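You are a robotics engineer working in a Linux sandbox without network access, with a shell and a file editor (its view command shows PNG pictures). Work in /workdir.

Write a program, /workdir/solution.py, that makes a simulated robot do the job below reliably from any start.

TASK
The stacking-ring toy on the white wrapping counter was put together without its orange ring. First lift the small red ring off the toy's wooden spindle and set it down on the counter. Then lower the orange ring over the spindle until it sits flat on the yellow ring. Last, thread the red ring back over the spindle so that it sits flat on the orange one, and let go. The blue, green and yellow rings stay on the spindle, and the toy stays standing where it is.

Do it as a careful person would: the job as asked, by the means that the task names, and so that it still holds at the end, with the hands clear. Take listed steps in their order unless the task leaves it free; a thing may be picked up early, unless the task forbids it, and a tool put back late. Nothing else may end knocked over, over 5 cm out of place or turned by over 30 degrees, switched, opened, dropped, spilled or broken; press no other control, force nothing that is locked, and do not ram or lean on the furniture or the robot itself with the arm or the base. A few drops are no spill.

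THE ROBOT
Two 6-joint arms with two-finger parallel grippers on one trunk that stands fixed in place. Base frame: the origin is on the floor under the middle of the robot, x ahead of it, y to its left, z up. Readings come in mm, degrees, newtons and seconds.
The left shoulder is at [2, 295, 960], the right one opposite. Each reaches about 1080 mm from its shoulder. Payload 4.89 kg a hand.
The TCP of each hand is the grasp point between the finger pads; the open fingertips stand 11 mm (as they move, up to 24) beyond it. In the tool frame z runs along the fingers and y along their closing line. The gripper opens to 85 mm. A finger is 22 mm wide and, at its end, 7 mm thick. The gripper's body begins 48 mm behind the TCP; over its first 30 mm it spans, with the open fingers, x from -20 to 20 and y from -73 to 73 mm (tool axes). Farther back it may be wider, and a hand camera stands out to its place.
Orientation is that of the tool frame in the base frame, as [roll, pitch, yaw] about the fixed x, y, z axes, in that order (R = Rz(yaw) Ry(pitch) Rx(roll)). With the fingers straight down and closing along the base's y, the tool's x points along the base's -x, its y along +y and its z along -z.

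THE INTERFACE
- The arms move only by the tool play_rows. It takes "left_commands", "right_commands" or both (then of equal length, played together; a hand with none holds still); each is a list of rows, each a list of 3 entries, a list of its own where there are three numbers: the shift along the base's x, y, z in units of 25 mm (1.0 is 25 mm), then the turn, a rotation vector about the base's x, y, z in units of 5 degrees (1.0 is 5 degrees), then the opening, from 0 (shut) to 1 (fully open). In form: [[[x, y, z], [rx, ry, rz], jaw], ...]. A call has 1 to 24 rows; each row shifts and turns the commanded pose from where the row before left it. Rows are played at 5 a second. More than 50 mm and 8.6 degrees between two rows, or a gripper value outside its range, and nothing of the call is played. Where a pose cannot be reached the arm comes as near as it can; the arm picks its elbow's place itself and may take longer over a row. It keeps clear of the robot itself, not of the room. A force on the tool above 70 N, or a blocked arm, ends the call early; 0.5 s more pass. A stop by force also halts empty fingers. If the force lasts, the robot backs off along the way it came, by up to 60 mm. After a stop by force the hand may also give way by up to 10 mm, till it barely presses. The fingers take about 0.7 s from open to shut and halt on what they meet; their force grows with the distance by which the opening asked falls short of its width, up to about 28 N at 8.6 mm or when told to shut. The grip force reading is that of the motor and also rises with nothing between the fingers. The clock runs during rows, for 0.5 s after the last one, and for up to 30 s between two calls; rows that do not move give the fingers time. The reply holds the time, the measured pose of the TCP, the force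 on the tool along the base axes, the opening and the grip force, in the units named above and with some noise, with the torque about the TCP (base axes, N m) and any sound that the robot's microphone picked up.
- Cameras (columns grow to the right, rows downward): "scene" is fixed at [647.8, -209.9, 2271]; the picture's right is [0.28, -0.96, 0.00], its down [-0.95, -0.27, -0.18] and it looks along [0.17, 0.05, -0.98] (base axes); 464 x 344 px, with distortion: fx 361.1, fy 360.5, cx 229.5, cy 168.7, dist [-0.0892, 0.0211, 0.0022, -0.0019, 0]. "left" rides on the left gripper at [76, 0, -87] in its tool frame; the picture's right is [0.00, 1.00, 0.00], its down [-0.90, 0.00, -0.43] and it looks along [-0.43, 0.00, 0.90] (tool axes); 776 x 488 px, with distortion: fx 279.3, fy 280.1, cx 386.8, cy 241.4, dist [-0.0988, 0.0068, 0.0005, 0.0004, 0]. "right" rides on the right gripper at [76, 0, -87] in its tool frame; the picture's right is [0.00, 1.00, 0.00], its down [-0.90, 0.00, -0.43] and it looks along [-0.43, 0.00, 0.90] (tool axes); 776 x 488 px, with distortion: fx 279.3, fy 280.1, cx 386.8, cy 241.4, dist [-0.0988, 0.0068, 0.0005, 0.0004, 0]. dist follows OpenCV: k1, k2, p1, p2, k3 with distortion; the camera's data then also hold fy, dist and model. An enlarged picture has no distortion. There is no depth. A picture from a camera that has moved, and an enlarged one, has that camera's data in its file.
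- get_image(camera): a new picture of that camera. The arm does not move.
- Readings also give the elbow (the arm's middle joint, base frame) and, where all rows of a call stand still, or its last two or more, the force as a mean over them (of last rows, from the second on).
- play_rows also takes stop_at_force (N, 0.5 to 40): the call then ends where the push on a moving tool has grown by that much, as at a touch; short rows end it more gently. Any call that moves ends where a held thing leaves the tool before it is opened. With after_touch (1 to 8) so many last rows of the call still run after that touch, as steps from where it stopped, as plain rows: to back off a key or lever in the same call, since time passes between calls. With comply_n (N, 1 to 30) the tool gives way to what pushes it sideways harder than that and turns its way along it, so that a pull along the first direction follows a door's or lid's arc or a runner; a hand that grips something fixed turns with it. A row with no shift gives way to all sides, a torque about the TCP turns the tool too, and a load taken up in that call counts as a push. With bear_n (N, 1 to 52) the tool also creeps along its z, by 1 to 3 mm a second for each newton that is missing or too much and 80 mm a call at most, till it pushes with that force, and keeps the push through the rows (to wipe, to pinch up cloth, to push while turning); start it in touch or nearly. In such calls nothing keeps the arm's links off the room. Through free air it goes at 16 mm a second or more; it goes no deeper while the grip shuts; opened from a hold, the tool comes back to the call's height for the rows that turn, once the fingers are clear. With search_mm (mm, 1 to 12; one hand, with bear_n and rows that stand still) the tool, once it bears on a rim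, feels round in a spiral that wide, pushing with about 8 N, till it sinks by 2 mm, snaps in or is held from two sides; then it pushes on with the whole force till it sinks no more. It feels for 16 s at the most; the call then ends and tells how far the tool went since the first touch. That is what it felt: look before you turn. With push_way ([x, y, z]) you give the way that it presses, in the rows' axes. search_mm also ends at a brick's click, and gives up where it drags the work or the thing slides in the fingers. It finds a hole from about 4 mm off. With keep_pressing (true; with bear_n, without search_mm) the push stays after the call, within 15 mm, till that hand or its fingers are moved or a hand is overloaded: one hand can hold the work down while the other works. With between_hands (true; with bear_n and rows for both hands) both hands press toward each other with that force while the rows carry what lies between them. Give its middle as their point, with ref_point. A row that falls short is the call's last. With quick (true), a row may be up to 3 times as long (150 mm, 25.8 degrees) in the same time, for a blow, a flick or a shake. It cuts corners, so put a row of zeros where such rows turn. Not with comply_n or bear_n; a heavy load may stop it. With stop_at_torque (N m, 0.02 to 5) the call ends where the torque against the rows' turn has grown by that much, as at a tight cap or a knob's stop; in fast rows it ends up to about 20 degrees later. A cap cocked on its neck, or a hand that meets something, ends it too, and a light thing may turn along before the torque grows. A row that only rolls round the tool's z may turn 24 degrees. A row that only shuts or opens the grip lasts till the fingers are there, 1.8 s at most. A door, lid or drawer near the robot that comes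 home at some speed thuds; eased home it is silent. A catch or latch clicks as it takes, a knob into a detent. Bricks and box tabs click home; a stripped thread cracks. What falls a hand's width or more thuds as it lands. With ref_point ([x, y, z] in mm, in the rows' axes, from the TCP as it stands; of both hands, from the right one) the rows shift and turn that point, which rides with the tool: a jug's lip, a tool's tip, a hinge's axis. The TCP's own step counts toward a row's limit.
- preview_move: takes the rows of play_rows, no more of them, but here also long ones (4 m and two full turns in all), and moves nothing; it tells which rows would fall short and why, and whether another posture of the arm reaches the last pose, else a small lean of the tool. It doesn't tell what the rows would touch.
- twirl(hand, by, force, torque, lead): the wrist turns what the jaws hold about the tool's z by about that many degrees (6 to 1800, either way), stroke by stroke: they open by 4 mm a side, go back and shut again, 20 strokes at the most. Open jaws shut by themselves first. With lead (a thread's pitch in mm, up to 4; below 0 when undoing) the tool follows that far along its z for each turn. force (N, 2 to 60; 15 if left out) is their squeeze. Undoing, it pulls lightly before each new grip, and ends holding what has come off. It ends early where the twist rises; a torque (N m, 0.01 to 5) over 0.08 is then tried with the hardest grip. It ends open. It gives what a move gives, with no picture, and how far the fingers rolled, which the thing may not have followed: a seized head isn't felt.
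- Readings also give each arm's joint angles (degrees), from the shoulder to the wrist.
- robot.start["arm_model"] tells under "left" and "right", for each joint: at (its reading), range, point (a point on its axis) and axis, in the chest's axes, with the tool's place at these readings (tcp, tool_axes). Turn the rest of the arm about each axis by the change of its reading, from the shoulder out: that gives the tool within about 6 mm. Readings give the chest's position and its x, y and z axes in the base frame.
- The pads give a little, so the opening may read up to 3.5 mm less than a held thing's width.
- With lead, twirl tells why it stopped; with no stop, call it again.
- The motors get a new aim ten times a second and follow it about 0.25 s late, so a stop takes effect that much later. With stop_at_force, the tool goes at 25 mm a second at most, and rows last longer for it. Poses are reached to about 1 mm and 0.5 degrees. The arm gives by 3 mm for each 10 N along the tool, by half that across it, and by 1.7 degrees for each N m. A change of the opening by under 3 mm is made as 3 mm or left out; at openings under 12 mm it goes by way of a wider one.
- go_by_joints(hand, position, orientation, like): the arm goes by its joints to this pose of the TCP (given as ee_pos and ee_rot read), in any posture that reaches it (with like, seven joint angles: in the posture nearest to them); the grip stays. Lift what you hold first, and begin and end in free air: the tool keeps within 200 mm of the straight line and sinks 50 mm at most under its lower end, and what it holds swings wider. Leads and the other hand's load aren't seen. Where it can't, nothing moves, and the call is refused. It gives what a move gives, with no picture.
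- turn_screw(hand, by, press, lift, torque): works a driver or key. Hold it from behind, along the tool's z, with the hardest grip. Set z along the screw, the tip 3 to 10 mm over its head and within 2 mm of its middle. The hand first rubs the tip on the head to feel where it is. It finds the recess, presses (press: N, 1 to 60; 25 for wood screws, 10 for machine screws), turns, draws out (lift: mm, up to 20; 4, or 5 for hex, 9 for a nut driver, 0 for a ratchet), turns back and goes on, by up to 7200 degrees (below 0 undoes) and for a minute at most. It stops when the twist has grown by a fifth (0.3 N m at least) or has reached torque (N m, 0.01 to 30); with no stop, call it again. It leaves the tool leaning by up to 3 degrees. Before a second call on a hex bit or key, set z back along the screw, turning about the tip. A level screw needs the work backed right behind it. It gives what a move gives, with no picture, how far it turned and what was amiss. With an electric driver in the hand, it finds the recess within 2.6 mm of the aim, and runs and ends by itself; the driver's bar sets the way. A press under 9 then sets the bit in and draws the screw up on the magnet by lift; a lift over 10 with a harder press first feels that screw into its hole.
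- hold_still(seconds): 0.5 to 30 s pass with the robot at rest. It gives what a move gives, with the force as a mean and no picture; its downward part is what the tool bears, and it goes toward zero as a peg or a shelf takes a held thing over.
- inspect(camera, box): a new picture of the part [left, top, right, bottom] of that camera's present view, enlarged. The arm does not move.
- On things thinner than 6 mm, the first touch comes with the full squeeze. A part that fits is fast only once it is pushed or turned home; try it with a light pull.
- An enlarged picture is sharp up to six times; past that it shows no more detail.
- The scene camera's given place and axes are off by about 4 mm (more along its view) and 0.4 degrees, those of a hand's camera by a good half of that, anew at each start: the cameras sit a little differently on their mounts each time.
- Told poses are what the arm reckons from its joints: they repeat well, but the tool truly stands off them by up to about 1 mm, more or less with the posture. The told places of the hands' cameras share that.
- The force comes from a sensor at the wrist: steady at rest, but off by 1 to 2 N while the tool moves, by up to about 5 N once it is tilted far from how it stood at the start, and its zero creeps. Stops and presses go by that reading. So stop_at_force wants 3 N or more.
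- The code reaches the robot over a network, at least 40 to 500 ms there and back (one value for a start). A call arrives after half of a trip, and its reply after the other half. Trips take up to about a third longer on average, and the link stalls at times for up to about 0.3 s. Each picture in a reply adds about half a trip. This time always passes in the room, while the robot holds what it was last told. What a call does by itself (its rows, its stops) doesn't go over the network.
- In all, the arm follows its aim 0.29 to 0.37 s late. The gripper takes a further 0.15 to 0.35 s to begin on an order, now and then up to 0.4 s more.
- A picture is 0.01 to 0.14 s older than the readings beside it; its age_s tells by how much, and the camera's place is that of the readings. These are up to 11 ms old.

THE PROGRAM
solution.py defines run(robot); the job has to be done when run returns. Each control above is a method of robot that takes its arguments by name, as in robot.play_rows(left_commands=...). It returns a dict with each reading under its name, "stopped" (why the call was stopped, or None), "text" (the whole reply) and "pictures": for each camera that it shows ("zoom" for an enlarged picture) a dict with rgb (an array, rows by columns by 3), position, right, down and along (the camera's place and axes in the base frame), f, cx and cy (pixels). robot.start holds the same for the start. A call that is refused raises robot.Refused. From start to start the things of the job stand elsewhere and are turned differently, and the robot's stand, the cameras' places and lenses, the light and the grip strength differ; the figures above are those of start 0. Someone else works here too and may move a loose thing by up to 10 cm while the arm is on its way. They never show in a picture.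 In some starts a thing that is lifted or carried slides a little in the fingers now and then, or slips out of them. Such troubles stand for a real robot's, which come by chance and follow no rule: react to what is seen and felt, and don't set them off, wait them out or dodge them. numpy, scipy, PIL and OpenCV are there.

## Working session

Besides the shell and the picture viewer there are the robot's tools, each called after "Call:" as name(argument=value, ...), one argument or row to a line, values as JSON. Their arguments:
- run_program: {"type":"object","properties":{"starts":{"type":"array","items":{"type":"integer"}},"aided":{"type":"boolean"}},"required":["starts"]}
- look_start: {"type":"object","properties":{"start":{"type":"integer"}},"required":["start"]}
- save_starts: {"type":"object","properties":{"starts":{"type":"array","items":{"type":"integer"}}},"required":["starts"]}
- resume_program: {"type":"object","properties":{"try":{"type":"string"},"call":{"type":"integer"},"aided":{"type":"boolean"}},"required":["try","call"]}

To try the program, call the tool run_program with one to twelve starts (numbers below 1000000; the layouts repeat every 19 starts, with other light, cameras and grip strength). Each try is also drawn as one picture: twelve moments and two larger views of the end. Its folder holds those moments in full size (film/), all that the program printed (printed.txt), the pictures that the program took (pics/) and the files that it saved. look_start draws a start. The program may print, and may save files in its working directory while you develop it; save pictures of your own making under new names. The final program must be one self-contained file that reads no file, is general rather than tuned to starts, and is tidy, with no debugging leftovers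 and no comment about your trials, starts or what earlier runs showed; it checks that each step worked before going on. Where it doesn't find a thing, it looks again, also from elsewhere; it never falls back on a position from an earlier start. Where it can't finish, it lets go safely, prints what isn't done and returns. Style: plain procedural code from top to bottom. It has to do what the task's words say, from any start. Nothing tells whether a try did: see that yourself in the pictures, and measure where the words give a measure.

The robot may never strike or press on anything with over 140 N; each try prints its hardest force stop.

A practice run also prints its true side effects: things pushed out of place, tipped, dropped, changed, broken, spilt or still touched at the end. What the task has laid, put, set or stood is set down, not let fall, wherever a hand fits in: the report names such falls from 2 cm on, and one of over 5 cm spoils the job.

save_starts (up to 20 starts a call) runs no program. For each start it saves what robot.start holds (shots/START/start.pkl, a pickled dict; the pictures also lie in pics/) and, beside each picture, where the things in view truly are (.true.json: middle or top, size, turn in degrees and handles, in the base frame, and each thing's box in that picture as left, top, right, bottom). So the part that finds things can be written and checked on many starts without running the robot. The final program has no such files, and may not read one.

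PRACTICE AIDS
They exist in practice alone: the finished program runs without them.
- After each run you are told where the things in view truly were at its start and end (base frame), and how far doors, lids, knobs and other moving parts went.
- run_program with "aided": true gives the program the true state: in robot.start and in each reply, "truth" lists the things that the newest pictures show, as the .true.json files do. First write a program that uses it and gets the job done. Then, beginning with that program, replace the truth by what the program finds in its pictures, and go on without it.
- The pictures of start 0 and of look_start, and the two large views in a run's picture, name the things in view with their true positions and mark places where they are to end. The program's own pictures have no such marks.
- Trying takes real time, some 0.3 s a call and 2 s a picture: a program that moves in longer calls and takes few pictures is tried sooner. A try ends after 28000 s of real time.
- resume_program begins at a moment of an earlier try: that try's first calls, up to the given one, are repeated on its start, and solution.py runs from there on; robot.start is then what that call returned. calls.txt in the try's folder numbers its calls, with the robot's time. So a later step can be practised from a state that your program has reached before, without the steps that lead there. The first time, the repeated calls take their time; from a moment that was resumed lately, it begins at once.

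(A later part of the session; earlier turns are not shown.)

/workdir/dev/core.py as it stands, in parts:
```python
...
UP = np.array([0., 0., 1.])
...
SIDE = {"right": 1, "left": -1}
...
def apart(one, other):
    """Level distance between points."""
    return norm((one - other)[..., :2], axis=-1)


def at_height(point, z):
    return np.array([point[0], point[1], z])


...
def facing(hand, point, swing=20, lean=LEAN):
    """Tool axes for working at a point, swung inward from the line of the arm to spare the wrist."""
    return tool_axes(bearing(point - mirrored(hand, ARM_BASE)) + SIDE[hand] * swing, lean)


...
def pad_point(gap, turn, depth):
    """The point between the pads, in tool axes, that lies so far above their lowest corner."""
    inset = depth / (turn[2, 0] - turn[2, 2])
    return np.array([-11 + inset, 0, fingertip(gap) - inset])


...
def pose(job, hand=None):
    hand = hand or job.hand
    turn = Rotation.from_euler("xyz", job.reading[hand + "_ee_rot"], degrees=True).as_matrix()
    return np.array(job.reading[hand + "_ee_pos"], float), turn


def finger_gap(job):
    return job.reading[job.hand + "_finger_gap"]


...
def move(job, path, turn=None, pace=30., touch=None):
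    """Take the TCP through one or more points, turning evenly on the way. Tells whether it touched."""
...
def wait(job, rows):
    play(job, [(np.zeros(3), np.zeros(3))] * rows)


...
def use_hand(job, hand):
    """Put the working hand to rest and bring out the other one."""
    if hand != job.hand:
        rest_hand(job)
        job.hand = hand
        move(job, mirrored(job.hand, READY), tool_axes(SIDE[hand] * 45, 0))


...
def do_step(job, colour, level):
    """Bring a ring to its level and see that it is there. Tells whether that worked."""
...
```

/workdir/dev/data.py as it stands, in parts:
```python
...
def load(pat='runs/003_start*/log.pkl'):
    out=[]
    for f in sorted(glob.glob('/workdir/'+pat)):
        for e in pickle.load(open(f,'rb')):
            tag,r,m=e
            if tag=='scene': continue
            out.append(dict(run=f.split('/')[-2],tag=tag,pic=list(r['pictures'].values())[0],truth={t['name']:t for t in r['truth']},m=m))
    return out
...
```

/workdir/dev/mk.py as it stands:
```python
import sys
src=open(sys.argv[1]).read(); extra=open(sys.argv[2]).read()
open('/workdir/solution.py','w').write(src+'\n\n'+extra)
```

Call:
run_program(
  starts=[19,20,21,22,23,24,25,26,27,28,29,30],
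)

```text
start 19: the program ran to its end; ended at 189 s after 126 calls; force stops 0; side effects: none; picture: runs/010_start19/film.png
truly, at the start (base frame, mm): red ring middle [910.0, 0.0, 988.0], turned -90.0 degrees; wrapping counter top [1010.0, -50.0, 900.0], turned -90.0 degrees; orange ring middle [752.0, -28.0, 911.0], turned -178.0 degrees; stacking rings middle [910.0, 0.0, 967.0], turned -90.0 degrees
truly, at the end (base frame, mm): red ring middle [909.0, -1.0, 1010.0], turned -91.0 degrees; wrapping counter top [1010.0, -50.0, 900.0], turned -90.0 degrees; orange ring middle [910.0, 0.0, 988.0], turned -178.0 degrees; stacking rings middle [910.0, 0.0, 967.0], turned -90.0 degrees
truly, parts that move: top wrapping unit drawer slides from 0 (shut) to 475 (open) mm: 0 at the start, 0 to 0 on the way, 0 at the end; ink pad lid turns from 0 (shut) to 180 (open) degrees: 179.3 at the start, 179.3 to 179.3 on the way, 179.3 at the end; second wrapping unit drawer slides from 0 (shut) to 475 (open) mm: 0 at the start, 0 to 0 on the way, 0 at the end
Done: the orange ring sits on the yellow one and the red ring on top.

start 20: the program ran to its end; ended at 231 s after 173 calls; force stops 0; side effects: none; picture: runs/010_start20/film.png
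truly, at the start (base frame, mm): red ring middle [810.0, 0.0, 988.0], turned -90.0 degrees; wrapping counter top [910.0, -50.0, 900.0], turned -90.0 degrees; orange ring middle [648.0, -70.0, 911.0], turned -88.0 degrees; stacking rings middle [810.0, 0.0, 967.0], turned -90.0 degrees; gift card middle [760.0, -300.0, 900.0], turned -90.0 degrees
truly, at the end (base frame, mm): red ring middle [811.0, -1.0, 1010.0], turned -96.0 degrees; wrapping counter top [910.0, -50.0, 900.0], turned -90.0 degrees; orange ring middle [812.0, -1.0, 988.0], turned -88.0 degrees; stacking rings middle [811.0, -1.0, 967.0], turned -90.0 degrees
truly, parts that move: top wrapping unit drawer slides from 0 (shut) to 475 (open) mm: 0 at the start, 0 to 0 on the way, 0 at the end; ink pad lid turns from 0 (shut) to 180 (open) degrees: 179.3 at the start, 179.3 to 179.3 on the way, 179.3 at the end; second wrapping unit drawer slides from 0 (shut) to 475 (open) mm: 0 at the start, 0 to 0 on the way, 0 at the end
Setback: the red ring slipped out of the fingers
Setback: the orange ring slipped out of the fingers
Done: the orange ring sits on the yellow one and the red ring on top.

start 21: the program ran to its end; ended at 394 s after 293 calls; force stops 0; side effects: ring toy red tipped; picture: runs/010_start21/film.png
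truly, at the start (base frame, mm): red ring middle [910.0, -50.0, 988.0], turned -90.0 degrees; wrapping counter top [1010.0, -100.0, 900.0], turned -90.0 degrees; orange ring middle [759.0, 73.0, 911.0], turned -60.0 degrees; stacking rings middle [910.0, -50.0, 967.0], turned -90.0 degrees
truly, at the end (base frame, mm): red ring middle [912.0, -51.0, 1010.0], turned 33.0 degrees; wrapping counter top [1010.0, -100.0, 900.0], turned -90.0 degrees; orange ring middle [911.0, -50.0, 988.0], turned -60.0 degrees; stacking rings middle [911.0, -51.0, 967.0], turned -90.0 degrees
truly, parts that move: top wrapping unit drawer slides from 0 (shut) to 475 (open) mm: 0 at the start, 0 to 0 on the way, 0 at the end; ink pad lid turns from 0 (shut) to 180 (open) degrees: 179.3 at the start, 179.3 to 179.3 on the way, 179.3 at the end; second wrapping unit drawer slides from 0 (shut) to 475 (open) mm: 0 at the start, 0 to 0 on the way, 0 at the end
Setback: the red ring slipped out of the fingers
Setback: the red ring slipped out of the fingers
Setback: the orange ring slipped out of the fingers
Setback: the red ring slipped out of the fingers
Setback: the red ring slipped out of the fingers
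Setback: the red ring slipped out of the fingers
Done: the orange ring sits on the yellow one and the red ring on top.

start 22: the program ran to its end; ended at 259 s after 178 calls; force stops 0; side effects: none; picture: runs/010_start22/film.png
truly, at the start (base frame, mm): red ring middle [910.0, -50.0, 988.0], turned -90.0 degrees; wrapping counter top [1010.0, -100.0, 900.0], turned -90.0 degrees; orange ring middle [766.0, 38.0, 911.0], turned 159.0 degrees; stacking rings middle [910.0, -50.0, 967.0], turned -90.0 degrees
truly, at the end (base frame, mm): red ring middle [911.0, -50.0, 1010.0], turned -91.0 degrees; wrapping counter top [1010.0, -100.0, 900.0], turned -90.0 degrees; orange ring middle [911.0, -50.0, 988.0], turned 151.0 degrees; stacking rings middle [910.0, -50.0, 967.0], turned -90.0 degrees
truly, parts that move: top wrapping unit drawer slides from 0 (shut) to 475 (open) mm: 0 at the start, 0 to 0 on the way, 0 at the end; ink pad lid turns from 0 (shut) to 180 (open) degrees: 179.3 at the start, 179.3 to 179.3 on the way, 179.3 at the end; second wrapping unit drawer slides from 0 (shut) to 475 (open) mm: 0 at the start, 0 to 0 on the way, 0 at the end; cleaning cupboard door turns from 0 (shut) to 108 (open) degrees: 0 at the start, 0 to 0 on the way, 0 at the end
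Setback: the orange ring slipped out of the fingers
Setback: the orange ring slipped out of the fingers
Done: the orange ring sits on the yellow one and the red ring on top.

start 23: the program ran to its end; ended at 158 s after 126 calls; force stops 0; side effects: none; picture: runs/010_start23/film.png
truly, at the start (base frame, mm): red ring middle [910.0, -50.0, 988.0], turned -90.0 degrees; wrapping counter top [1010.0, -100.0, 900.0], turned -90.0 degrees; orange ring middle [746.0, -145.0, 911.0], turned 177.0 degrees; stacking rings middle [910.0, -50.0, 967.0], turned -90.0 degrees
truly, at the end (base frame, mm): red ring middle [910.0, -51.0, 1010.0], turned -90.0 degrees; wrapping counter top [1010.0, -100.0, 900.0], turned -90.0 degrees; orange ring middle [910.0, -51.0, 988.0], turned 179.0 degrees; stacking rings middle [910.0, -50.0, 967.0], turned -90.0 degrees
truly, parts that move: top wrapping unit drawer slides from 0 (shut) to 475 (open) mm: 0 at the start, 0 to 0 on the way, 0 at the end; ink pad lid turns from 0 (shut) to 180 (open) degrees: 179.3 at the start, 179.3 to 179.3 on the way, 179.3 at the end; second wrapping unit drawer slides from 0 (shut) to 475 (open) mm: 0 at the start, 0 to 0 on the way, 0 at the end
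Done: the orange ring sits on the yellow one and the red ring on top.

start 24: the program ran to its end; ended at 177 s after 126 calls; force stops 0; side effects: none; picture: runs/010_start24/film.png
truly, at the start (base frame, mm): red ring middle [810.0, -50.0, 988.0], turned -90.0 degrees; wrapping counter top [910.0, -100.0, 900.0], turned -90.0 degrees; orange ring middle [694.0, -61.0, 911.0], turned 174.0 degrees; stacking rings middle [810.0, -50.0, 967.0], turned -90.0 degrees; gift card middle [760.0, -350.0, 900.0], turned -90.0 degrees; yellow ring middle [810.0, -50.0, 967.0], turned -90.0 degrees; green ring middle [810.0, -50.0, 945.0], turned -90.0 degrees; blue ring middle [810.0, -50.0, 924.0], turned -90.0 degrees
truly, at the end (base frame, mm): red ring middle [810.0, -50.0, 1010.0], turned -90.0 degrees; wrapping counter top [910.0, -100.0, 900.0], turned -90.0 degrees; orange ring middle [810.0, -50.0, 988.0], turned 171.0 degrees; stacking rings middle [810.0, -50.0, 967.0], turned -90.0 degrees
truly, parts that move: top wrapping unit drawer slides from 0 (shut) to 475 (open) mm: 0 at the start, 0 to 0 on the way, 0 at the end; ink pad lid turns from 0 (shut) to 180 (open) degrees: 179.3 at the start, 179.3 to 179.3 on the way, 179.3 at the end; second wrapping unit drawer slides from 0 (shut) to 475 (open) mm: 0 at the start, 0 to 0 on the way, 0 at the end
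Done: the orange ring sits on the yellow one and the red ring on top.

start 25: the program ran to its end; ended at 242 s after 144 calls; force stops 0; side effects: none; picture: runs/010_start25/film.png
truly, at the start (base frame, mm): red ring middle [910.0, -50.0, 988.0], turned -90.0 degrees; wrapping counter top [1010.0, -100.0, 900.0], turned -90.0 degrees; orange ring middle [758.0, 109.0, 911.0], turned -133.0 degrees; stacking rings middle [910.0, -50.0, 967.0], turned -90.0 degrees
truly, at the end (base frame, mm): red ring middle [910.0, -51.0, 1010.0], turned -90.0 degrees; wrapping counter top [1010.0, -100.0, 900.0], turned -90.0 degrees; orange ring middle [910.0, -49.0, 988.0], turned -138.0 degrees; stacking rings middle [910.0, -50.0, 967.0], turned -90.0 degrees
truly, parts that move: top wrapping unit drawer slides from 0 (shut) to 475 (open) mm: 0 at the start, 0 to 0 on the way, 0 at the end; ink pad lid turns from 0 (shut) to 180 (open) degrees: 179.3 at the start, 179.3 to 179.3 on the way, 179.3 at the end; second wrapping unit drawer slides from 0 (shut) to 475 (open) mm: 0 at the start, 0 to 0 on the way, 0 at the end
Done: the orange ring sits on the yellow one and the red ring on top.

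start 26: the program ran to its end; ended at 166 s after 126 calls; force stops 0; side effects: none; picture: runs/010_start26/film.png
truly, at the start (base frame, mm): red ring middle [810.0, 0.0, 988.0], turned -90.0 degrees; wrapping counter top [910.0, -50.0, 900.0], turned -90.0 degrees; orange ring middle [678.0, -96.0, 911.0], turned -22.0 degrees; stacking rings middle [810.0, 0.0, 967.0], turned -90.0 degrees; yellow ring middle [810.0, 0.0, 967.0], turned -90.0 degrees; gift card middle [760.0, -300.0, 900.0], turned -90.0 degrees; green ring middle [810.0, 0.0, 945.0], turned -90.0 degrees; blue ring middle [810.0, 0.0, 924.0], turned -90.0 degrees; scrap of brown paper middle [730.0, -511.0, 905.0], its own corners [[664.0, -477.0, 901.0], [715.0, -583.0, 900.0], [796.0, -544.0, 900.0], [745.0, -438.0, 901.0]], 100% lying open
truly, at the end (base frame, mm): red ring middle [810.0, 0.0, 1010.0], turned -91.0 degrees; wrapping counter top [910.0, -50.0, 900.0], turned -90.0 degrees; orange ring middle [810.0, 0.0, 988.0], turned -20.0 degrees; stacking rings middle [810.0, 0.0, 967.0], turned -90.0 degrees
truly, parts that move: top wrapping unit drawer slides from 0 (shut) to 475 (open) mm: 0 at the start, 0 to 0 on the way, 0 at the end; ink pad lid turns from 0 (shut) to 180 (open) degrees: 179.3 at the start, 179.3 to 179.3 on the way, 179.3 at the end; second wrapping unit drawer slides from 0 (shut) to 475 (open) mm: 0 at the start, 0 to 0 on the way, 0 at the end
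Done: the orange ring sits on the yellow one and the red ring on top.

start 27: the program ran to its end; ended at 193 s after 126 calls; force stops 0; side effects: none; picture: runs/010_start27/film.png
truly, at the start (base frame, mm): red ring middle [860.0, 0.0, 988.0], turned -90.0 degrees; wrapping counter top [960.0, -50.0, 900.0], turned -90.0 degrees; orange ring middle [714.0, 28.0, 911.0], turned 57.0 degrees; stacking rings middle [860.0, 0.0, 967.0], turned -90.0 degrees
truly, at the end (base frame, mm): red ring middle [861.0, 0.0, 1010.0], turned -92.0 degrees; wrapping counter top [960.0, -50.0, 900.0], turned -90.0 degrees; orange ring middle [860.0, 1.0, 988.0], turned 50.0 degrees; stacking rings middle [860.0, 0.0, 967.0], turned -90.0 degrees
truly, parts that move: top wrapping unit drawer slides from 0 (shut) to 475 (open) mm: 0 at the start, 0 to 0 on the way, 0 at the end; ink pad lid turns from 0 (shut) to 180 (open) degrees: 179.3 at the start, 179.3 to 179.3 on the way, 179.3 at the end; second wrapping unit drawer slides from 0 (shut) to 475 (open) mm: 0 at the start, 0 to 0 on the way, 0 at the end
Done: the orange ring sits on the yellow one and the red ring on top.

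start 28: the program ran to its end; ended at 202 s after 144 calls; force stops 0; side effects: none; picture: runs/010_start28/film.png
truly, at the start (base frame, mm): red ring middle [860.0, -100.0, 988.0], turned -90.0 degrees; wrapping counter top [960.0, -150.0, 900.0], turned -90.0 degrees; orange ring middle [699.0, 46.0, 911.0], turned -49.0 degrees; stacking rings middle [860.0, -100.0, 967.0], turned -90.0 degrees
truly, at the end (base frame, mm): red ring middle [860.0, -101.0, 1010.0], turned -95.0 degrees; wrapping counter top [960.0, -150.0, 900.0], turned -90.0 degrees; orange ring middle [860.0, -99.0, 988.0], turned -52.0 degrees; stacking rings middle [860.0, -100.0, 967.0], turned -90.0 degrees
truly, parts that move: top wrapping unit drawer slides from 0 (shut) to 475 (open) mm: 0 at the start, 0 to 0 on the way, 0 at the end; ink pad lid turns from 0 (shut) to 180 (open) degrees: 179.3 at the start, 179.3 to 179.3 on the way, 179.3 at the end; second wrapping unit drawer slides from 0 (shut) to 475 (open) mm: 0 at the start, 0 to 0 on the way, 0 at the end; cleaning cupboard door turns from 0 (shut) to 108 (open) degrees: 0 at the start, 0 to 0 on the way, 0 at the end
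Done: the orange ring sits on the yellow one and the red ring on top.

start 29: the program ran to its end; ended at 176 s after 126 calls; force stops 0; side effects: none; picture: runs/010_start29/film.png
truly, at the start (base frame, mm): red ring middle [810.0, -50.0, 988.0], turned -90.0 degrees; wrapping counter top [910.0, -100.0, 900.0], turned -90.0 degrees; orange ring middle [742.0, -170.0, 911.0], turned 5.0 degrees; stacking rings middle [810.0, -50.0, 967.0], turned -90.0 degrees; yellow ring middle [810.0, -50.0, 967.0], turned -90.0 degrees; green ring middle [810.0, -50.0, 945.0], turned -90.0 degrees; blue ring middle [810.0, -50.0, 924.0], turned -90.0 degrees
truly, at the end (base frame, mm): red ring middle [810.0, -50.0, 1010.0], turned -91.0 degrees; wrapping counter top [910.0, -100.0, 900.0], turned -90.0 degrees; orange ring middle [811.0, -50.0, 988.0], turned 11.0 degrees; stacking rings middle [810.0, -50.0, 967.0], turned -90.0 degrees
truly, parts that move: top wrapping unit drawer slides from 0 (shut) to 475 (open) mm: 0 at the start, 0 to 0 on the way, 0 at the end; ink pad lid turns from 0 (shut) to 180 (open) degrees: 179.3 at the start, 179.3 to 179.3 on the way, 179.3 at the end; second wrapping unit drawer slides from 0 (shut) to 475 (open) mm: 0 at the start, 0 to 0 on the way, 0 at the end
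Done: the orange ring sits on the yellow one and the red ring on top.

start 30: the program ran to its end; ended at 196 s after 153 calls; force stops 0; side effects: none; picture: runs/010_start30/film.png
truly, at the start (base frame, mm): red ring middle [860.0, -50.0, 988.0], turned -90.0 degrees; wrapping counter top [960.0, -100.0, 900.0], turned -90.0 degrees; orange ring middle [738.0, -31.0, 911.0], turned -179.0 degrees; stacking rings middle [860.0, -50.0, 967.0], turned -90.0 degrees; gift card middle [810.0, -350.0, 900.0], turned -90.0 degrees; yellow ring middle [860.0, -50.0, 967.0], turned -90.0 degrees
truly, at the end (base frame, mm): red ring middle [859.0, -50.0, 1010.0], turned -91.0 degrees; wrapping counter top [960.0, -100.0, 900.0], turned -90.0 degrees; orange ring middle [859.0, -50.0, 988.0], turned -172.0 degrees; stacking rings middle [860.0, -50.0, 967.0], turned -90.0 degrees
truly, parts that move: top wrapping unit drawer slides from 0 (shut) to 475 (open) mm: 0 at the start, 0 to 0 on the way, 0 at the end; ink pad lid turns from 0 (shut) to 180 (open) degrees: 179.3 at the start, 179.3 to 179.3 on the way, 179.3 at the end; second wrapping unit drawer slides from 0 (shut) to 475 (open) mm: 0 at the start, 0 to 0 on the way, 0 at the end
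Setback: the orange ring slipped out of the fingers
Done: the orange ring sits on the yellow one and the red ring on top.
```

```bash
cd /workdir && cat > dev/trace.py <<'EOF'
import sys,glob,json,os,numpy as np,cv2
sys.path.insert(0,'/workdir/dev')
import core as S
run=sys.argv[1]
for f in sorted(glob.glob(f'/workdir/runs/{run}/pics/*.json')):
    if 'scene' in f or '000_' in f: continue
    j=json.load(open(f)); p=np.array(j['position']); print(os.path.basename(f)[:5],p.round().astype(int),end=' ')
EOF
python dev/trace.py 010_start21; cat runs/010_start21/pics/005_right.json | cut -c1-400; sed -n 20,40p runs/010_start21/calls.txt | tr '\n' ';'
```

```text
005_r [ 701 -139 1296] 008_r [ 783  -45 1210] 012_r [ 909 -179 1211] 016_r [ 909  -52 1179] 018_r [ 908  -53 1144] 021_r [ 908  -52 1117] 024_r [ 908  -53 1117] 033_r [ 782  -45 1210] 036_r [ 909 -179 1210] 040_r [ 910  -54 1178] 042_r [ 909  -55 1144] 045_r [ 909  -54 1117] 048_r [ 909  -54 1117] 057_r [ 782  -46 1211] 060_r [ 909 -179 1210] 064_r [ 911  -54 1180] 066_r [ 911  -52 1144] 069_r [ 910  -53 1117] 072_r [ 910  -53 1117] 076_r [ 910  -54 1197] 078_r [ 909 -184 1197] 085_r [1016 -142 1041] 091_r [ 784  -47 1210] 095_r [ 909 -180 1210] 098_r [ 894 -121 1212] 101_r [1003 -269 1212] 105_r [ 783  -45 1212] 109_r [ 909 -179 1212] 117_l [ 763  203 1212] 120_l [ 631   75 1213] 125_l [ 921   77 1212] 128_l [ 783  -44 1212] 131_l [ 758   74 1097] 134_l [ 758   73 1064] 136_l [ 758   74 1036] 139_l [ 758   73 1036] 146_l [ 920   77 1210] 150_l [ 782  -44 1211] 153_l [ 763  207 1209] 157_l [ 632   78 1210] 161_l [ 759   76 1097] 163_l [ 759   76 1064] 166_l [ 759   76 1036] 169_l [ 757   76 1036] 174_l [ 909   79 1194] 176_l [ 909  -50 1194] 179_l [ 909  -50 1113] 185_l [ 920   77 1210] 188_l [ 782  -44 1210] 191_l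 [ 921   77 1209] 195_l [ 782  -44 1210] 202_r [ 892 -123 1210] 205_r [1000 -272 1209] 209_r [ 782  -46 1209] 213_r [ 909 -180 1210] 216_r [1016 -144 1102] 218_r [1016 -143 1068] 220_r [1014 -143 1040] 223_r [1014 -143 1040] 232_r [ 782  -46 1212] 235_r [ 909 -180 1212] 239_r [ 778 -173 1212] 242_r [ 884 -324 1211] 246_r [ 896 -193 1102] 248_r [ 894 -193 1067] 250_r [ 894 -194 1039] 254_r [ 894 -194 1039] 261_r [ 782  -46 1212] 265_r [ 909 -180 1211] 268_r [ 778 -166 1212] 271_r [ 884 -318 1212] 275_r [ 897 -190 1102] 277_r [ 897 -191 1068] 279_r [ 897 -191 1039] 283_r [ 897 -191 1040] 291_r [ 783  -46 1212] 294_r [ 909 -178 1212] 298_r [ 731 -207 1211] 301_r [ 831 -360 1211] 305_r [ 854 -236 1102] 307_r [ 851 -236 1068] 309_r [ 853 -236 1040] 312_r [ 853 -236 1040] 317_r [ 910 -183 1198] 319_r [ 910  -53 1196] 322_r [ 911  -52 1139] 327_r [ 783  -46 1211] 331_r [ 909 -180 1211] {"position": [700.8, -138.9, 1296.2], "right": [0.6929, -0.7211, 0.0003], "down": [-0.6971, -0.6699, -0.2557], "along": [0.1845, 0.1769, -0.9668], "f": 279.3, "cx": 386.8, "cy": 241.4, "fy": 280.1, "dist": [-0.0988, 0.0068, 0.0005, 0.0004, 0], "model": "radial", "age_s": 0.044}
20 27.5 s get_image;21 27.8 s preview_move;22 30.2 s play_rows;23 32.6 s play_rows;24 34.2 s play_rows;25 34.4 s preview_move;26 36.4 s play_rows;27 36.5 s get_image;28 36.8 s preview_move;29 39.2 s play_rows;30 39.4 s get_image;31 42.1 s play_rows;32 43.5 s play_rows;33 43.7 s get_image;34 45.3 s play_rows;35 45.5 s get_image;36 48.0 s play_rows;37 48.2 s get_image;38 50.5 s play_rows;39 51.7 s play_rows;40 51.9 s get_image;
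```

View /workdir/runs/010_start21/film.png

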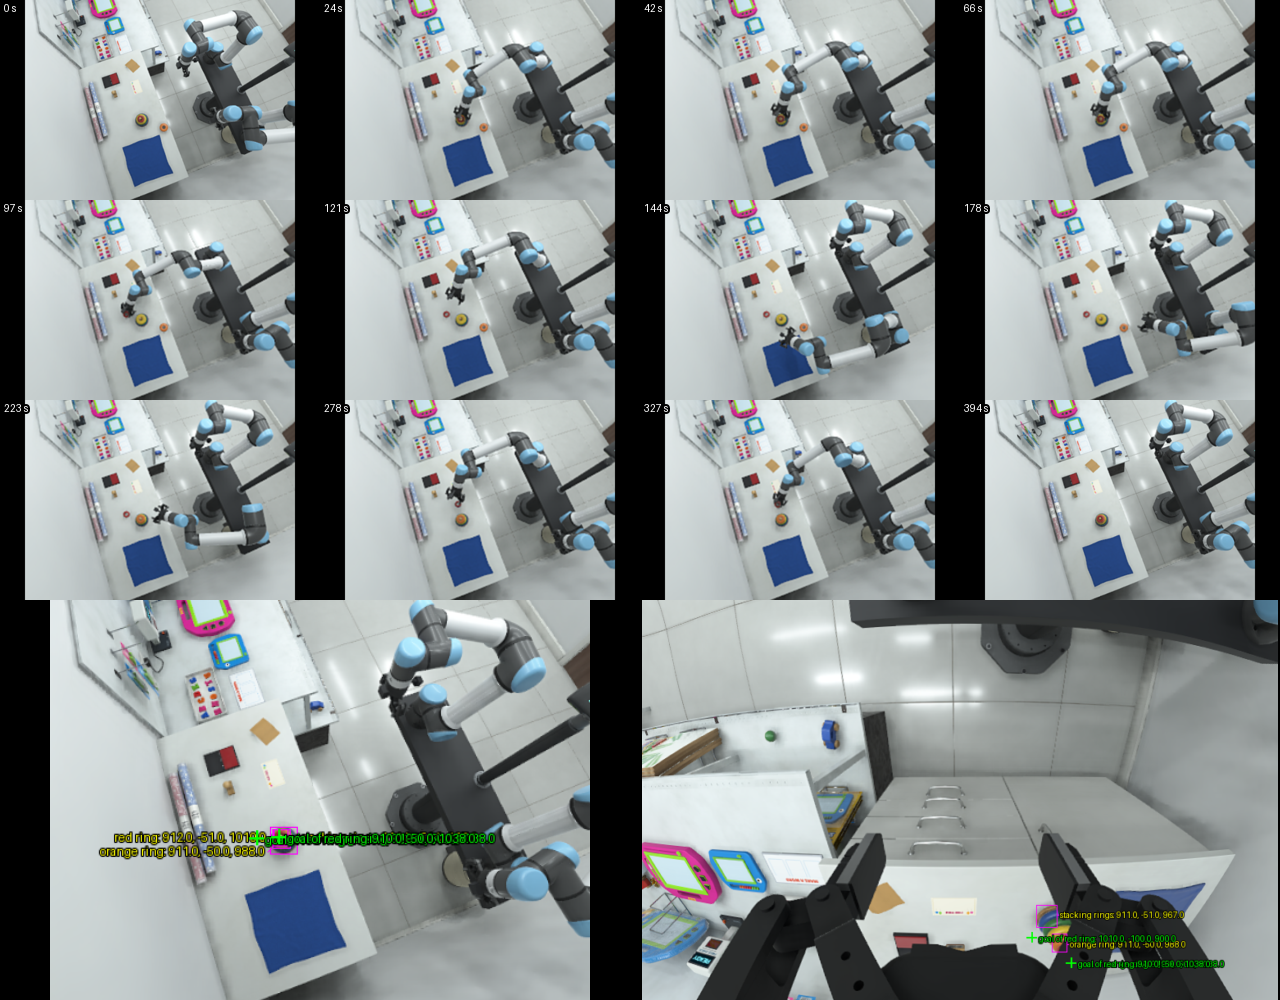

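```bash
cd /workdir && python - <<'EOF'
import cv2,numpy as np
t=[]
for n in (220,250,279,309):
    im=cv2.imread(f'runs/010_start21/pics/{n}_right.png')[230:390,306:466]
    t.append(cv2.resize(im,(380,380),interpolation=cv2.INTER_CUBIC))
u=[]
for n in (205,242,271,301):
    im=cv2.imread(f'runs/010_start21/pics/{n}_right.png')[165:265,245:345]
    u.append(cv2.resize(im,(380,380),interpolation=cv2.INTER_CUBIC))
cv2.imwrite('m1.png',np.vstack([np.hstack(t),np.hstack(u)]))
EOF
cat runs/005_start1/solution.py | sed -n 1,200p | tail -32; tail -5 runs/005_start1/printed.txt | cut -c1-300
```

```text
    def snap(tag):
        r=robot.get_image(camera=hand) if tag=='survey' else st['r']
        tr.update({t['name']:t for t in r['truth']})
        0 and print('   snap',tag,[(t['name'][:6],t['centre'],t['tilt']) for t in r['truth'] if t['name'] in('red ring','orange ring','stacking rings')])
        return r
    C=lambda n:np.array(tr[n]['centre'])
    def gt(c,tip,H=9.5):
        R=RR(st['psi'],st['th']); s=H/(np.sin(np.radians(40))+np.cos(np.radians(40)))
        return c-R@(np.array([-11+s,0,tip-s]) if st['th'] else np.array([0,0,tip-H]))
    tcp=lambda:np.array(st['r'][hand+'_ee_pos'])
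    toy=C('stacking rings')
    robot.play_rows(left_commands=[[[-0.6,0.6,0],[0,0,0],1]]*6)
    move(np.array([620,-200,1170.]),45,0)
    move(np.array([toy[0]-110,toy[1]-90,1170.]),45,40); snap('survey')


    out=open('out.txt','w')
    name='orange ring'
    for th in (0,40)*7:
        snap('x'); c=C(name)
        if tr[name]['tilt'] not in (0,180) or c[2]<890: break
        move(np.r_[c[:2],1080],th=th,jaw=1); snap('x'); c=C(name)
        move(gt(c,16.8)+[0,0,20]); move(gt(c,16.8),step=5); move(gt(c,16.8)); move(tcp(),jaw=0)
        p0=tcp(); line=f'{th} '
        for k,dz in enumerate([0,110,10]):
            r=move(p0+[0,0,dz],step=15); T={t['name']:t for t in r['truth']}[name]
            R=Ro.from_euler('xyz',r['right_ee_rot'],degrees=True).as_matrix()
            line+=f" | {np.round(R.T@(np.array(T['centre'])-tcp())).astype(int)} {T['tilt']} {r['right_finger_gap']}"
            if r['right_finger_gap']<55: line+=f' LOST z={tcp()[2]} t={r["clock"]}'; break
        else: move(p0+[0,0,-6],step=3,stop_at_force=4)
        print(line,file=out,flush=True)
        move(tcp(),jaw=1); move(np.r_[tcp()[:2],1080])
```

View /workdir/m1.png

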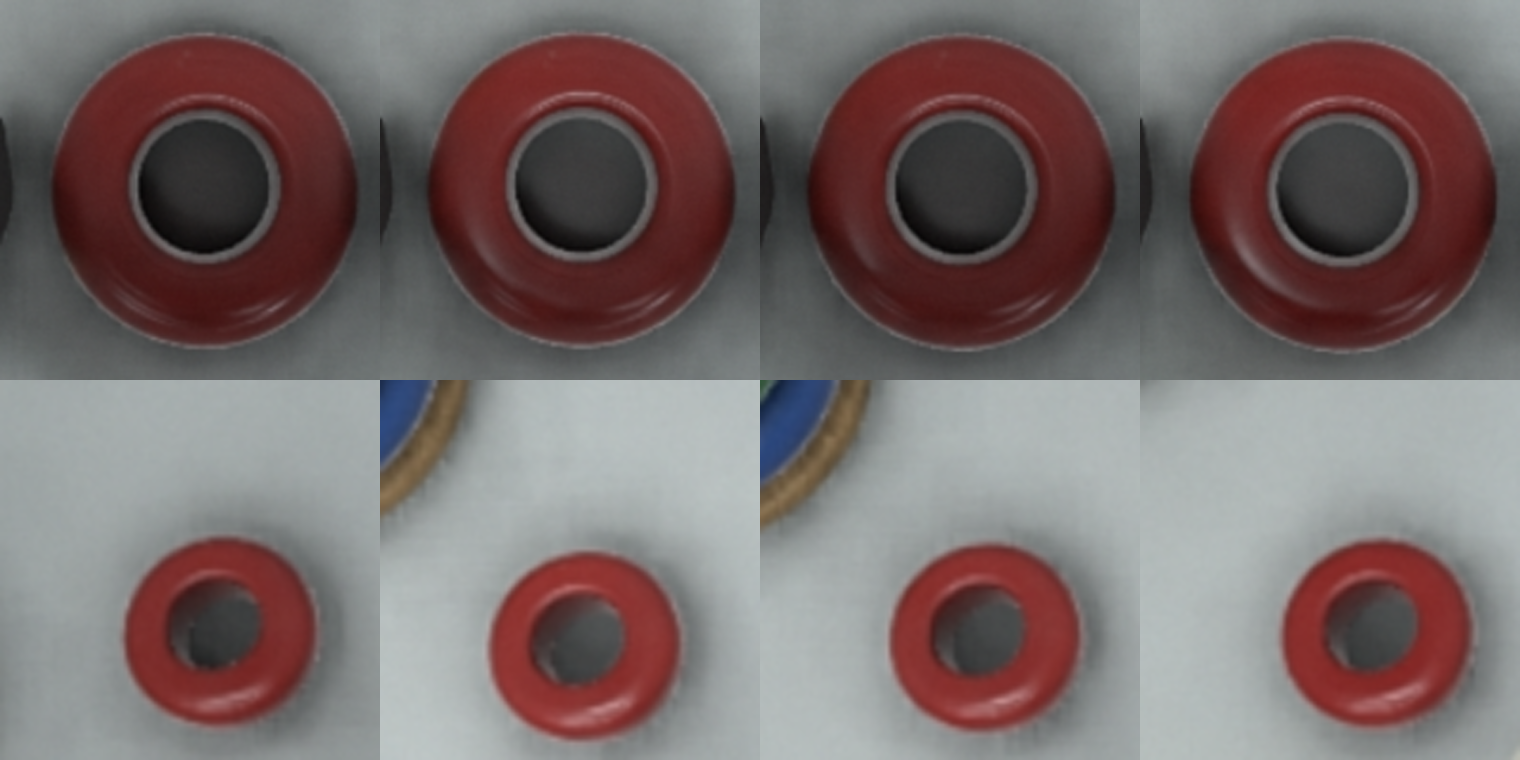

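```bash
cd /workdir && cat > dev/x2.py <<'EOF'
def run(robot):
    job = SimpleNamespace(robot=robot, reading=robot.start, hand="left", jaw=1., held=None, blocked=[],
                          toy=None, toy_views=[], toy_hand=None, toy_moved=False,
                          shift={hand: np.zeros(3) for hand in SIDE}, trust={hand: .6 for hand in SIDE})
    import builtins; out=open('out.txt','w')
    global print; print=lambda *a: builtins.print(*a,file=out,flush=True)
    use_hand(job,'right'); do_step(job,'red',0)
    def T():
        r=robot.get_image(camera='scene') if 0 else job.reading
        t=[t for t in r['truth'] if t['name']=='red ring']
        return (np.array(t[0]['centre'],float),t[0]['tilt']) if t else (None,None)
    home=job.toy+np.array([30,-175,0]); turn=facing('right',home); pad=pad_point(57.6,turn,9.)
    for k in range(30):
        jaw=(0,52.5/85)[k%2]
        c,tilt=T()
        if c is None or c[2]<890: break
        if 10<tilt<170 or apart(c,job.toy)<125 or apart(c,home)>110:
            print('redo',c,tilt)
            if not do_step(job,'red',0): break
            c,tilt=T()
        try:
            job.jaw=74/85; move(job,c-turn@pad+40*UP,turn); move(job,c-turn@pad,turn,pace=8.)
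            job.jaw=jaw; wait(job,6); g=finger_gap(job); f=job.reading['right_gripper_force']
            lost=None
            try:
                move(job,at_height(home,c[2]+150)-turn@pad,turn,pace=22.); wait(job,5)
            except Setback as e: lost=str(e)
            p=pose(job)[0]+turn@pad; wait(job,7); c2,t2=T()
            if c2 is None: print('gone'); break
            if c2[2]<p[2]-22:
                print('LOST',round(jaw,2),g,f,'h',round(p[2]-c[2]),'dist',round(apart(c2,p)),'tilt',abs(t2-tilt),'gap',finger_gap(job),job.reading['right_gripper_force'],bool(lost))
            else:
                print('kept',round(jaw,2),g,f,'slide',round(p[2]-c2[2]),'tilt',abs(t2-tilt))
                move(job,pose(job)[0]-(c2[2]-c[2]-20)*UP); move(job,pose(job)[0]-30*UP,touch=4)
            job.jaw=74/85; wait(job,3); move(job,at_height(pose(job)[0],1000))
        except Setback as e: print('setback',e); break
EOF
python dev/mk.py dev/core.py dev/x2.py
```

```text
(no output)
```

Call:
run_program(
  starts=[20,21,22,30,17,1],
  aided=true,
)

```text
start 20: the program ran to its end; ended at 169 s after 122 calls; force stops 0; side effects: ring toy red is still touched; picture: runs/011_start20/film.png
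truly, at the start (base frame, mm): red ring middle [810.0, 0.0, 988.0], turned -90.0 degrees; wrapping counter top [910.0, -50.0, 900.0], turned -90.0 degrees; orange ring middle [648.0, -70.0, 911.0], turned -88.0 degrees; stacking rings middle [810.0, 0.0, 967.0], turned -90.0 degrees; gift card middle [760.0, -300.0, 900.0], turned -90.0 degrees
truly, at the end (base frame, mm): red ring middle [841.0, -177.0, 911.0], turned -115.0 degrees; wrapping counter top [910.0, -50.0, 900.0], turned -90.0 degrees; orange ring middle [648.0, -70.0, 911.0], turned -88.0 degrees; stacking rings middle [810.0, 0.0, 967.0], turned -90.0 degrees; gift card middle [760.0, -300.0, 900.0], turned -90.0 degrees; birthday stamp middle [960.0, -300.0, 939.0], turned -90.0 degrees; green ring middle [810.0, 0.0, 945.0], turned -90.0 degrees; blue ring middle [810.0, 0.0, 924.0], turned -90.0 degrees; yellow ring middle [810.0, 0.0, 967.0], turned -90.0 degrees; top wrapping unit drawer middle [857.0, -350.0, 779.0], slid to 0.0 (shut 0.0, open 475.0); ink pad middle [924.0, -440.0, 906.0], turned -90.0 degrees; sealed roll of gift wrap middle [1135.0, -230.0, 920.0], turned -90.0 degrees; ink pad lid middle [996.0, -440.0, 902.0], turned to 179.3 degrees (shut 0.0, open 180.0); sealed roll of gift wrap middle [1185.0, -200.0, 920.0], turned -90.0 degrees; scrap of brown paper middle [730.0, -511.0, 905.0], its own corners [[664.0, -477.0, 901.0], [715.0, -583.0, 900.0], [796.0, -544.0, 900.0], [745.0, -438.0, 901.0]], 100% lying open; second wrapping unit drawer middle [857.0, -350.0, 635.0], slid to 0.0 (shut 0.0, open 475.0)
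truly, parts that move: top wrapping unit drawer slides from 0 (shut) to 475 (open) mm: 0 at the start, 0 to 0 on the way, 0 at the end; ink pad lid turns from 0 (shut) to 180 (open) degrees: 179.3 at the start, 179.3 to 179.3 on the way, 179.3 at the end; second wrapping unit drawer slides from 0 (shut) to 475 (open) mm: 0 at the start, 0 to 0 on the way, 0 at the end

start 21: the program ran to its end; ended at 232 s after 150 calls; force stops 0; side effects: ring toy red is still touched; picture: runs/011_start21/film.png
truly, at the start (base frame, mm): red ring middle [910.0, -50.0, 988.0], turned -90.0 degrees; wrapping counter top [1010.0, -100.0, 900.0], turned -90.0 degrees; orange ring middle [759.0, 73.0, 911.0], turned -60.0 degrees; stacking rings middle [910.0, -50.0, 967.0], turned -90.0 degrees
truly, at the end (base frame, mm): red ring middle [932.0, -215.0, 911.0], turned -112.0 degrees; wrapping counter top [1010.0, -100.0, 900.0], turned -90.0 degrees; orange ring middle [759.0, 73.0, 911.0], turned -60.0 degrees; stacking rings middle [910.0, -50.0, 967.0], turned -90.0 degrees; gift card middle [860.0, -350.0, 900.0], turned -90.0 degrees; birthday stamp middle [1060.0, -350.0, 939.0], turned -90.0 degrees; green ring middle [910.0, -50.0, 945.0], turned -90.0 degrees; yellow ring middle [910.0, -50.0, 967.0], turned -90.0 degrees; blue ring middle [910.0, -50.0, 924.0], turned -90.0 degrees; top wrapping unit drawer middle [957.0, -400.0, 779.0], slid to 0.0 (shut 0.0, open 475.0); ink pad middle [1024.0, -490.0, 906.0], turned -90.0 degrees; sealed roll of gift wrap middle [1235.0, -280.0, 920.0], turned -90.0 degrees; ink pad lid middle [1096.0, -490.0, 902.0], turned to 179.3 degrees (shut 0.0, open 180.0); sealed roll of gift wrap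 middle [1285.0, -250.0, 920.0], turned -90.0 degrees; scrap of brown paper middle [830.0, -561.0, 905.0], its own corners [[764.0, -527.0, 901.0], [815.0, -633.0, 900.0], [896.0, -594.0, 900.0], [845.0, -488.0, 901.0]], 100% lying open; second wrapping unit drawer middle [957.0, -400.0, 635.0], slid to 0.0 (shut 0.0, open 475.0)
truly, parts that move: top wrapping unit drawer slides from 0 (shut) to 475 (open) mm: 0 at the start, 0 to 0 on the way, 0 at the end; ink pad lid turns from 0 (shut) to 180 (open) degrees: 179.3 at the start, 179.3 to 179.3 on the way, 179.3 at the end; second wrapping unit drawer slides from 0 (shut) to 475 (open) mm: 0 at the start, 0 to 0 on the way, 0 at the end

start 22: the program ran to its end; ended at 192 s after 117 calls; force stops 0; side effects: none; picture: runs/011_start22/film.png
truly, at the start (base frame, mm): red ring middle [910.0, -50.0, 988.0], turned -90.0 degrees; wrapping counter top [1010.0, -100.0, 900.0], turned -90.0 degrees; orange ring middle [766.0, 38.0, 911.0], turned 159.0 degrees; stacking rings middle [910.0, -50.0, 967.0], turned -90.0 degrees
truly, at the end (base frame, mm): red ring middle [938.0, -226.0, 911.0], turned -148.0 degrees; wrapping counter top [1010.0, -100.0, 900.0], turned -90.0 degrees; orange ring middle [766.0, 38.0, 911.0], turned 159.0 degrees; stacking rings middle [910.0, -50.0, 967.0], turned -90.0 degrees; gift card middle [860.0, -350.0, 900.0], turned -90.0 degrees; birthday stamp middle [1060.0, -350.0, 939.0], turned -90.0 degrees; green ring middle [910.0, -50.0, 945.0], turned -90.0 degrees; yellow ring middle [910.0, -50.0, 967.0], turned -90.0 degrees; blue ring middle [910.0, -50.0, 924.0], turned -90.0 degrees; top wrapping unit drawer middle [957.0, -400.0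, 779.0], slid to 0.0 (shut 0.0, open 475.0); ink pad middle [1024.0, -490.0, 906.0], turned -90.0 degrees; sealed roll of gift wrap middle [1235.0, -280.0, 920.0], turned -90.0 degrees; ink pad lid middle [1097.0, -490.0, 902.0], turned to 179.3 degrees (shut 0.0, open 180.0); sealed roll of gift wrap middle [1285.0, -250.0, 920.0], turned -90.0 degrees; scrap of brown paper middle [830.0, -561.0, 905.0], its own corners [[764.0, -527.0, 901.0], [815.0, -633.0, 900.0], [896.0, -594.0, 900.0], [845.0, -488.0, 901.0]], 100% lying open; second wrapping unit drawer middle [957.0, -400.0, 635.0], slid to 0.0 (shut 0.0, open 475.0)
truly, parts that move: top wrapping unit drawer slides from 0 (shut) to 475 (open) mm: 0 at the start, 0 to 0 on the way, 0 at the end; ink pad lid turns from 0 (shut) to 180 (open) degrees: 179.3 at the start, 179.3 to 179.3 on the way, 179.3 at the end; second wrapping unit drawer slides from 0 (shut) to 475 (open) mm: 0 at the start, 0 to 0 on the way, 0 at the end

start 30: the program ran to its end; ended at 207 s after 159 calls; force stops 0; side effects: none; picture: runs/011_start30/film.png
truly, at the start (base frame, mm): red ring middle [860.0, -50.0, 988.0], turned -90.0 degrees; wrapping counter top [960.0, -100.0, 900.0], turned -90.0 degrees; orange ring middle [738.0, -31.0, 911.0], turned -179.0 degrees; stacking rings middle [860.0, -50.0, 967.0], turned -90.0 degrees; gift card middle [810.0, -350.0, 900.0], turned -90.0 degrees; yellow ring middle [860.0, -50.0, 967.0], turned -90.0 degrees
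truly, at the end (base frame, mm): red ring middle [884.0, -227.0, 911.0], turned -111.0 degrees; wrapping counter top [960.0, -100.0, 900.0], turned -90.0 degrees; orange ring middle [738.0, -31.0, 911.0], turned -179.0 degrees; stacking rings middle [860.0, -50.0, 967.0], turned -90.0 degrees; gift card middle [810.0, -350.0, 900.0], turned -90.0 degrees; birthday stamp middle [1010.0, -350.0, 939.0], turned -90.0 degrees; green ring middle [860.0, -50.0, 945.0], turned -90.0 degrees; yellow ring middle [860.0, -50.0, 967.0], turned -90.0 degrees; blue ring middle [860.0, -50.0, 924.0], turned -90.0 degrees; top wrapping unit drawer middle [907.0, -400.0, 779.0], slid to 0.0 (shut 0.0, open 475.0); ink pad middle [974.0, -490.0, 906.0], turned -90.0 degrees; sealed roll of gift wrap middle [1185.0, -280.0, 920.0], turned -90.0 degrees; ink pad lid middle [1046.0, -490.0, 902.0], turned to 179.3 degrees (shut 0.0, open 180.0); sealed roll of gift wrap middle [1235.0, -250.0, 920.0], turned -90.0 degrees; scrap of brown paper middle [780.0, -561.0, 905.0], its own corners [[714.0, -527.0, 901.0], [765.0, -633.0, 900.0], [846.0, -594.0, 900.0], [795.0, -488.0, 901.0]], 100% lying open; second wrapping unit drawer middle [907.0, -400.0, 635.0], slid to 0.0 (shut 0.0, open 475.0)
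truly, parts that move: top wrapping unit drawer slides from 0 (shut) to 475 (open) mm: 0 at the start, 0 to 0 on the way, 0 at the end; ink pad lid turns from 0 (shut) to 180 (open) degrees: 179.3 at the start, 179.3 to 179.3 on the way, 179.3 at the end; second wrapping unit drawer slides from 0 (shut) to 475 (open) mm: 0 at the start, 0 to 0 on the way, 0 at the end

start 17: the program ran to its end; ended at 190 s after 123 calls; force stops 0; side effects: none; picture: runs/011_start17/film.png
truly, at the start (base frame, mm): red ring middle [860.0, -50.0, 988.0], turned -90.0 degrees; wrapping counter top [960.0, -100.0, 900.0], turned -90.0 degrees; orange ring middle [705.0, -142.0, 911.0], turned -5.0 degrees; stacking rings middle [860.0, -50.0, 967.0], turned -90.0 degrees
truly, at the end (base frame, mm): red ring middle [890.0, -224.0, 911.0], turned -109.0 degrees; wrapping counter top [960.0, -100.0, 900.0], turned -90.0 degrees; orange ring middle [705.0, -142.0, 911.0], turned -5.0 degrees; stacking rings middle [860.0, -50.0, 967.0], turned -90.0 degrees; gift card middle [810.0, -350.0, 900.0], turned -90.0 degrees; birthday stamp middle [1010.0, -350.0, 939.0], turned -90.0 degrees; green ring middle [860.0, -50.0, 945.0], turned -90.0 degrees; blue ring middle [860.0, -50.0, 924.0], turned -90.0 degrees; yellow ring middle [860.0, -50.0, 967.0], turned -90.0 degrees; top wrapping unit drawer middle [907.0, -400.0, 779.0], slid to 0.0 (shut 0.0, open 475.0); ink pad middle [974.0, -490.0, 906.0], turned -90.0 degrees; sealed roll of gift wrap middle [1185.0, -280.0, 920.0], turned -90.0 degrees; ink pad lid middle [1046.0, -490.0, 902.0], turned to 179.3 degrees (shut 0.0, open 180.0); sealed roll of gift wrap middle [1235.0, -250.0, 920.0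], turned -90.0 degrees; scrap of brown paper middle [780.0, -561.0, 905.0], its own corners [[714.0, -527.0, 901.0], [765.0, -633.0, 900.0], [846.0, -594.0, 900.0], [795.0, -488.0, 901.0]], 100% lying open; second wrapping unit drawer middle [907.0, -400.0, 635.0], slid to 0.0 (shut 0.0, open 475.0)
truly, parts that move: top wrapping unit drawer slides from 0 (shut) to 475 (open) mm: 0 at the start, 0 to 0 on the way, 0 at the end; ink pad lid turns from 0 (shut) to 180 (open) degrees: 179.3 at the start, 179.3 to 179.3 on the way, 179.3 at the end; second wrapping unit drawer slides from 0 (shut) to 475 (open) mm: 0 at the start, 0 to 0 on the way, 0 at the end

start 1: the program ran to its end; ended at 150 s after 100 calls; force stops 0; side effects: none; picture: runs/011_start1/film.png
truly, at the start (base frame, mm): red ring middle [810.0, 0.0, 988.0], turned -90.0 degrees; wrapping counter top [910.0, -50.0, 900.0], turned -90.0 degrees; orange ring middle [648.0, -70.0, 911.0], turned -88.0 degrees; stacking rings middle [810.0, 0.0, 967.0], turned -90.0 degrees; gift card middle [760.0, -300.0, 900.0], turned -90.0 degrees; yellow ring middle [810.0, 0.0, 967.0], turned -90.0 degrees; green ring middle [810.0, 0.0, 945.0], turned -90.0 degrees
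truly, at the end (base frame, mm): red ring middle [838.0, -177.0, 911.0], turned -106.0 degrees; wrapping counter top [910.0, -50.0, 900.0], turned -90.0 degrees; orange ring middle [648.0, -70.0, 911.0], turned -88.0 degrees; stacking rings middle [810.0, 0.0, 967.0], turned -90.0 degrees; gift card middle [760.0, -300.0, 900.0], turned -90.0 degrees; birthday stamp middle [960.0, -300.0, 939.0], turned -90.0 degrees; green ring middle [810.0, 0.0, 945.0], turned -90.0 degrees; yellow ring middle [810.0, 0.0, 967.0], turned -90.0 degrees; blue ring middle [810.0, 0.0, 924.0], turned -90.0 degrees; top wrapping unit drawer middle [857.0, -350.0, 779.0], slid to 0.0 (shut 0.0, open 475.0); ink pad middle [924.0, -440.0, 906.0], turned -90.0 degrees; sealed roll of gift wrap middle [1135.0, -230.0, 920.0], turned -90.0 degrees; ink pad lid middle [996.0, -440.0, 902.0], turned to 179.3 degrees (shut 0.0, open 180.0); sealed roll of gift wrap middle [1185.0, -200.0, 920.0], turned -90.0 degrees; scrap of brown paper middle [730.0, -511.0, 905.0], its own corners [[664.0, -477.0, 901.0], [715.0, -583.0, 900.0], [796.0, -544.0, 900.0], [745.0, -438.0, 901.0]], 100% lying open; second wrapping unit drawer middle [857.0, -350.0, 635.0], slid to 0.0 (shut 0.0, open 475.0)
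truly, parts that move: top wrapping unit drawer slides from 0 (shut) to 475 (open) mm: 0 at the start, 0 to 0 on the way, 0 at the end; ink pad lid turns from 0 (shut) to 180 (open) degrees: 179.3 at the start, 179.3 to 179.3 on the way, 179.3 at the end; second wrapping unit drawer slides from 0 (shut) to 475 (open) mm: 0 at the start, 0 to 0 on the way, 0 at the end
```

```bash
cd /workdir && for d in runs/011_*; do echo $d; cut -c1-110 $d/out.txt | tr '\n' ';' ; echo; done
```

```text
runs/011_start1
redo [915. -92. 911.] 0;LOST 0 54.8 40.4 h 149 dist 21 tilt 0 gap 0.0 32.6 True;kept 0.62 54.8 17.2 slide 1 tilt 1;setback stopped in row 6 (right hand): the held thing left the tool; the commanded pose is now the measured on;
runs/011_start17
redo [ 966. -140.  911.] 0;kept 0 56.4 21.0 slide 1 tilt 0;kept 0.62 56.1 19.7 slide 1 tilt 0;kept 0 56.1 20.7 slide 0 tilt 1;kept 0.62 55.5 4.5 slide 0 tilt 1;setback stopped in row 6 (right hand): the held thing left the tool; the commanded pose is now the measured on;
runs/011_start20
Setback: the red ring slipped out of the fingers;redo [ 731. -113.  911.] 0;kept 0 57.6 35.3 slide 0 tilt 0;setback stopped in row 6 (right hand): the held thing left the tool; the commanded pose is now the measured on;
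runs/011_start21
Setback: the red ring slipped out of the fingers;redo [1018. -141.  911.] 0;LOST 0 55.2 35.8 h 68 dist 28 tilt 0 gap 0.0 25.8 True;kept 0.62 54.8 21.3 slide 0 tilt 0;kept 0 54.8 35.2 slide 13 tilt 21;kept 0.62 54.8 17.5 slide 0 tilt 1;kept 0 54.8 35.3 slide 0 tilt 0;setback stopped in row 6 (right hand): the held thing left the tool; the commanded pose is now the measured on;
runs/011_start22
redo [1017. -141.  911.] 0;LOST 0 56.2 26.5 h 76 dist 29 tilt 0 gap 0.0 21.8 True;kept 0.62 55.1 17.2 slide -1 tilt 1;LOST 0 54.7 26.4 h 104 dist 20 tilt 0 gap 0.0 19.9 True;kept 0.62 57.2 16.3 slide 1 tilt 1;setback stopped in row 6 (right hand): the held thing left the tool; the commanded pose is now the measured on;
runs/011_start30
redo [ 969. -138.  911.] 0;Setback: the red ring slipped out of the fingers;Setback: the red ring slipped out of the fingers;kept 0 54.7 29.9 slide 13 tilt 9;kept 0.62 54.7 18.2 slide 1 tilt 1;setback stopped in row 5 (right hand): the held thing left the tool; the commanded pose is now the measured on;
```

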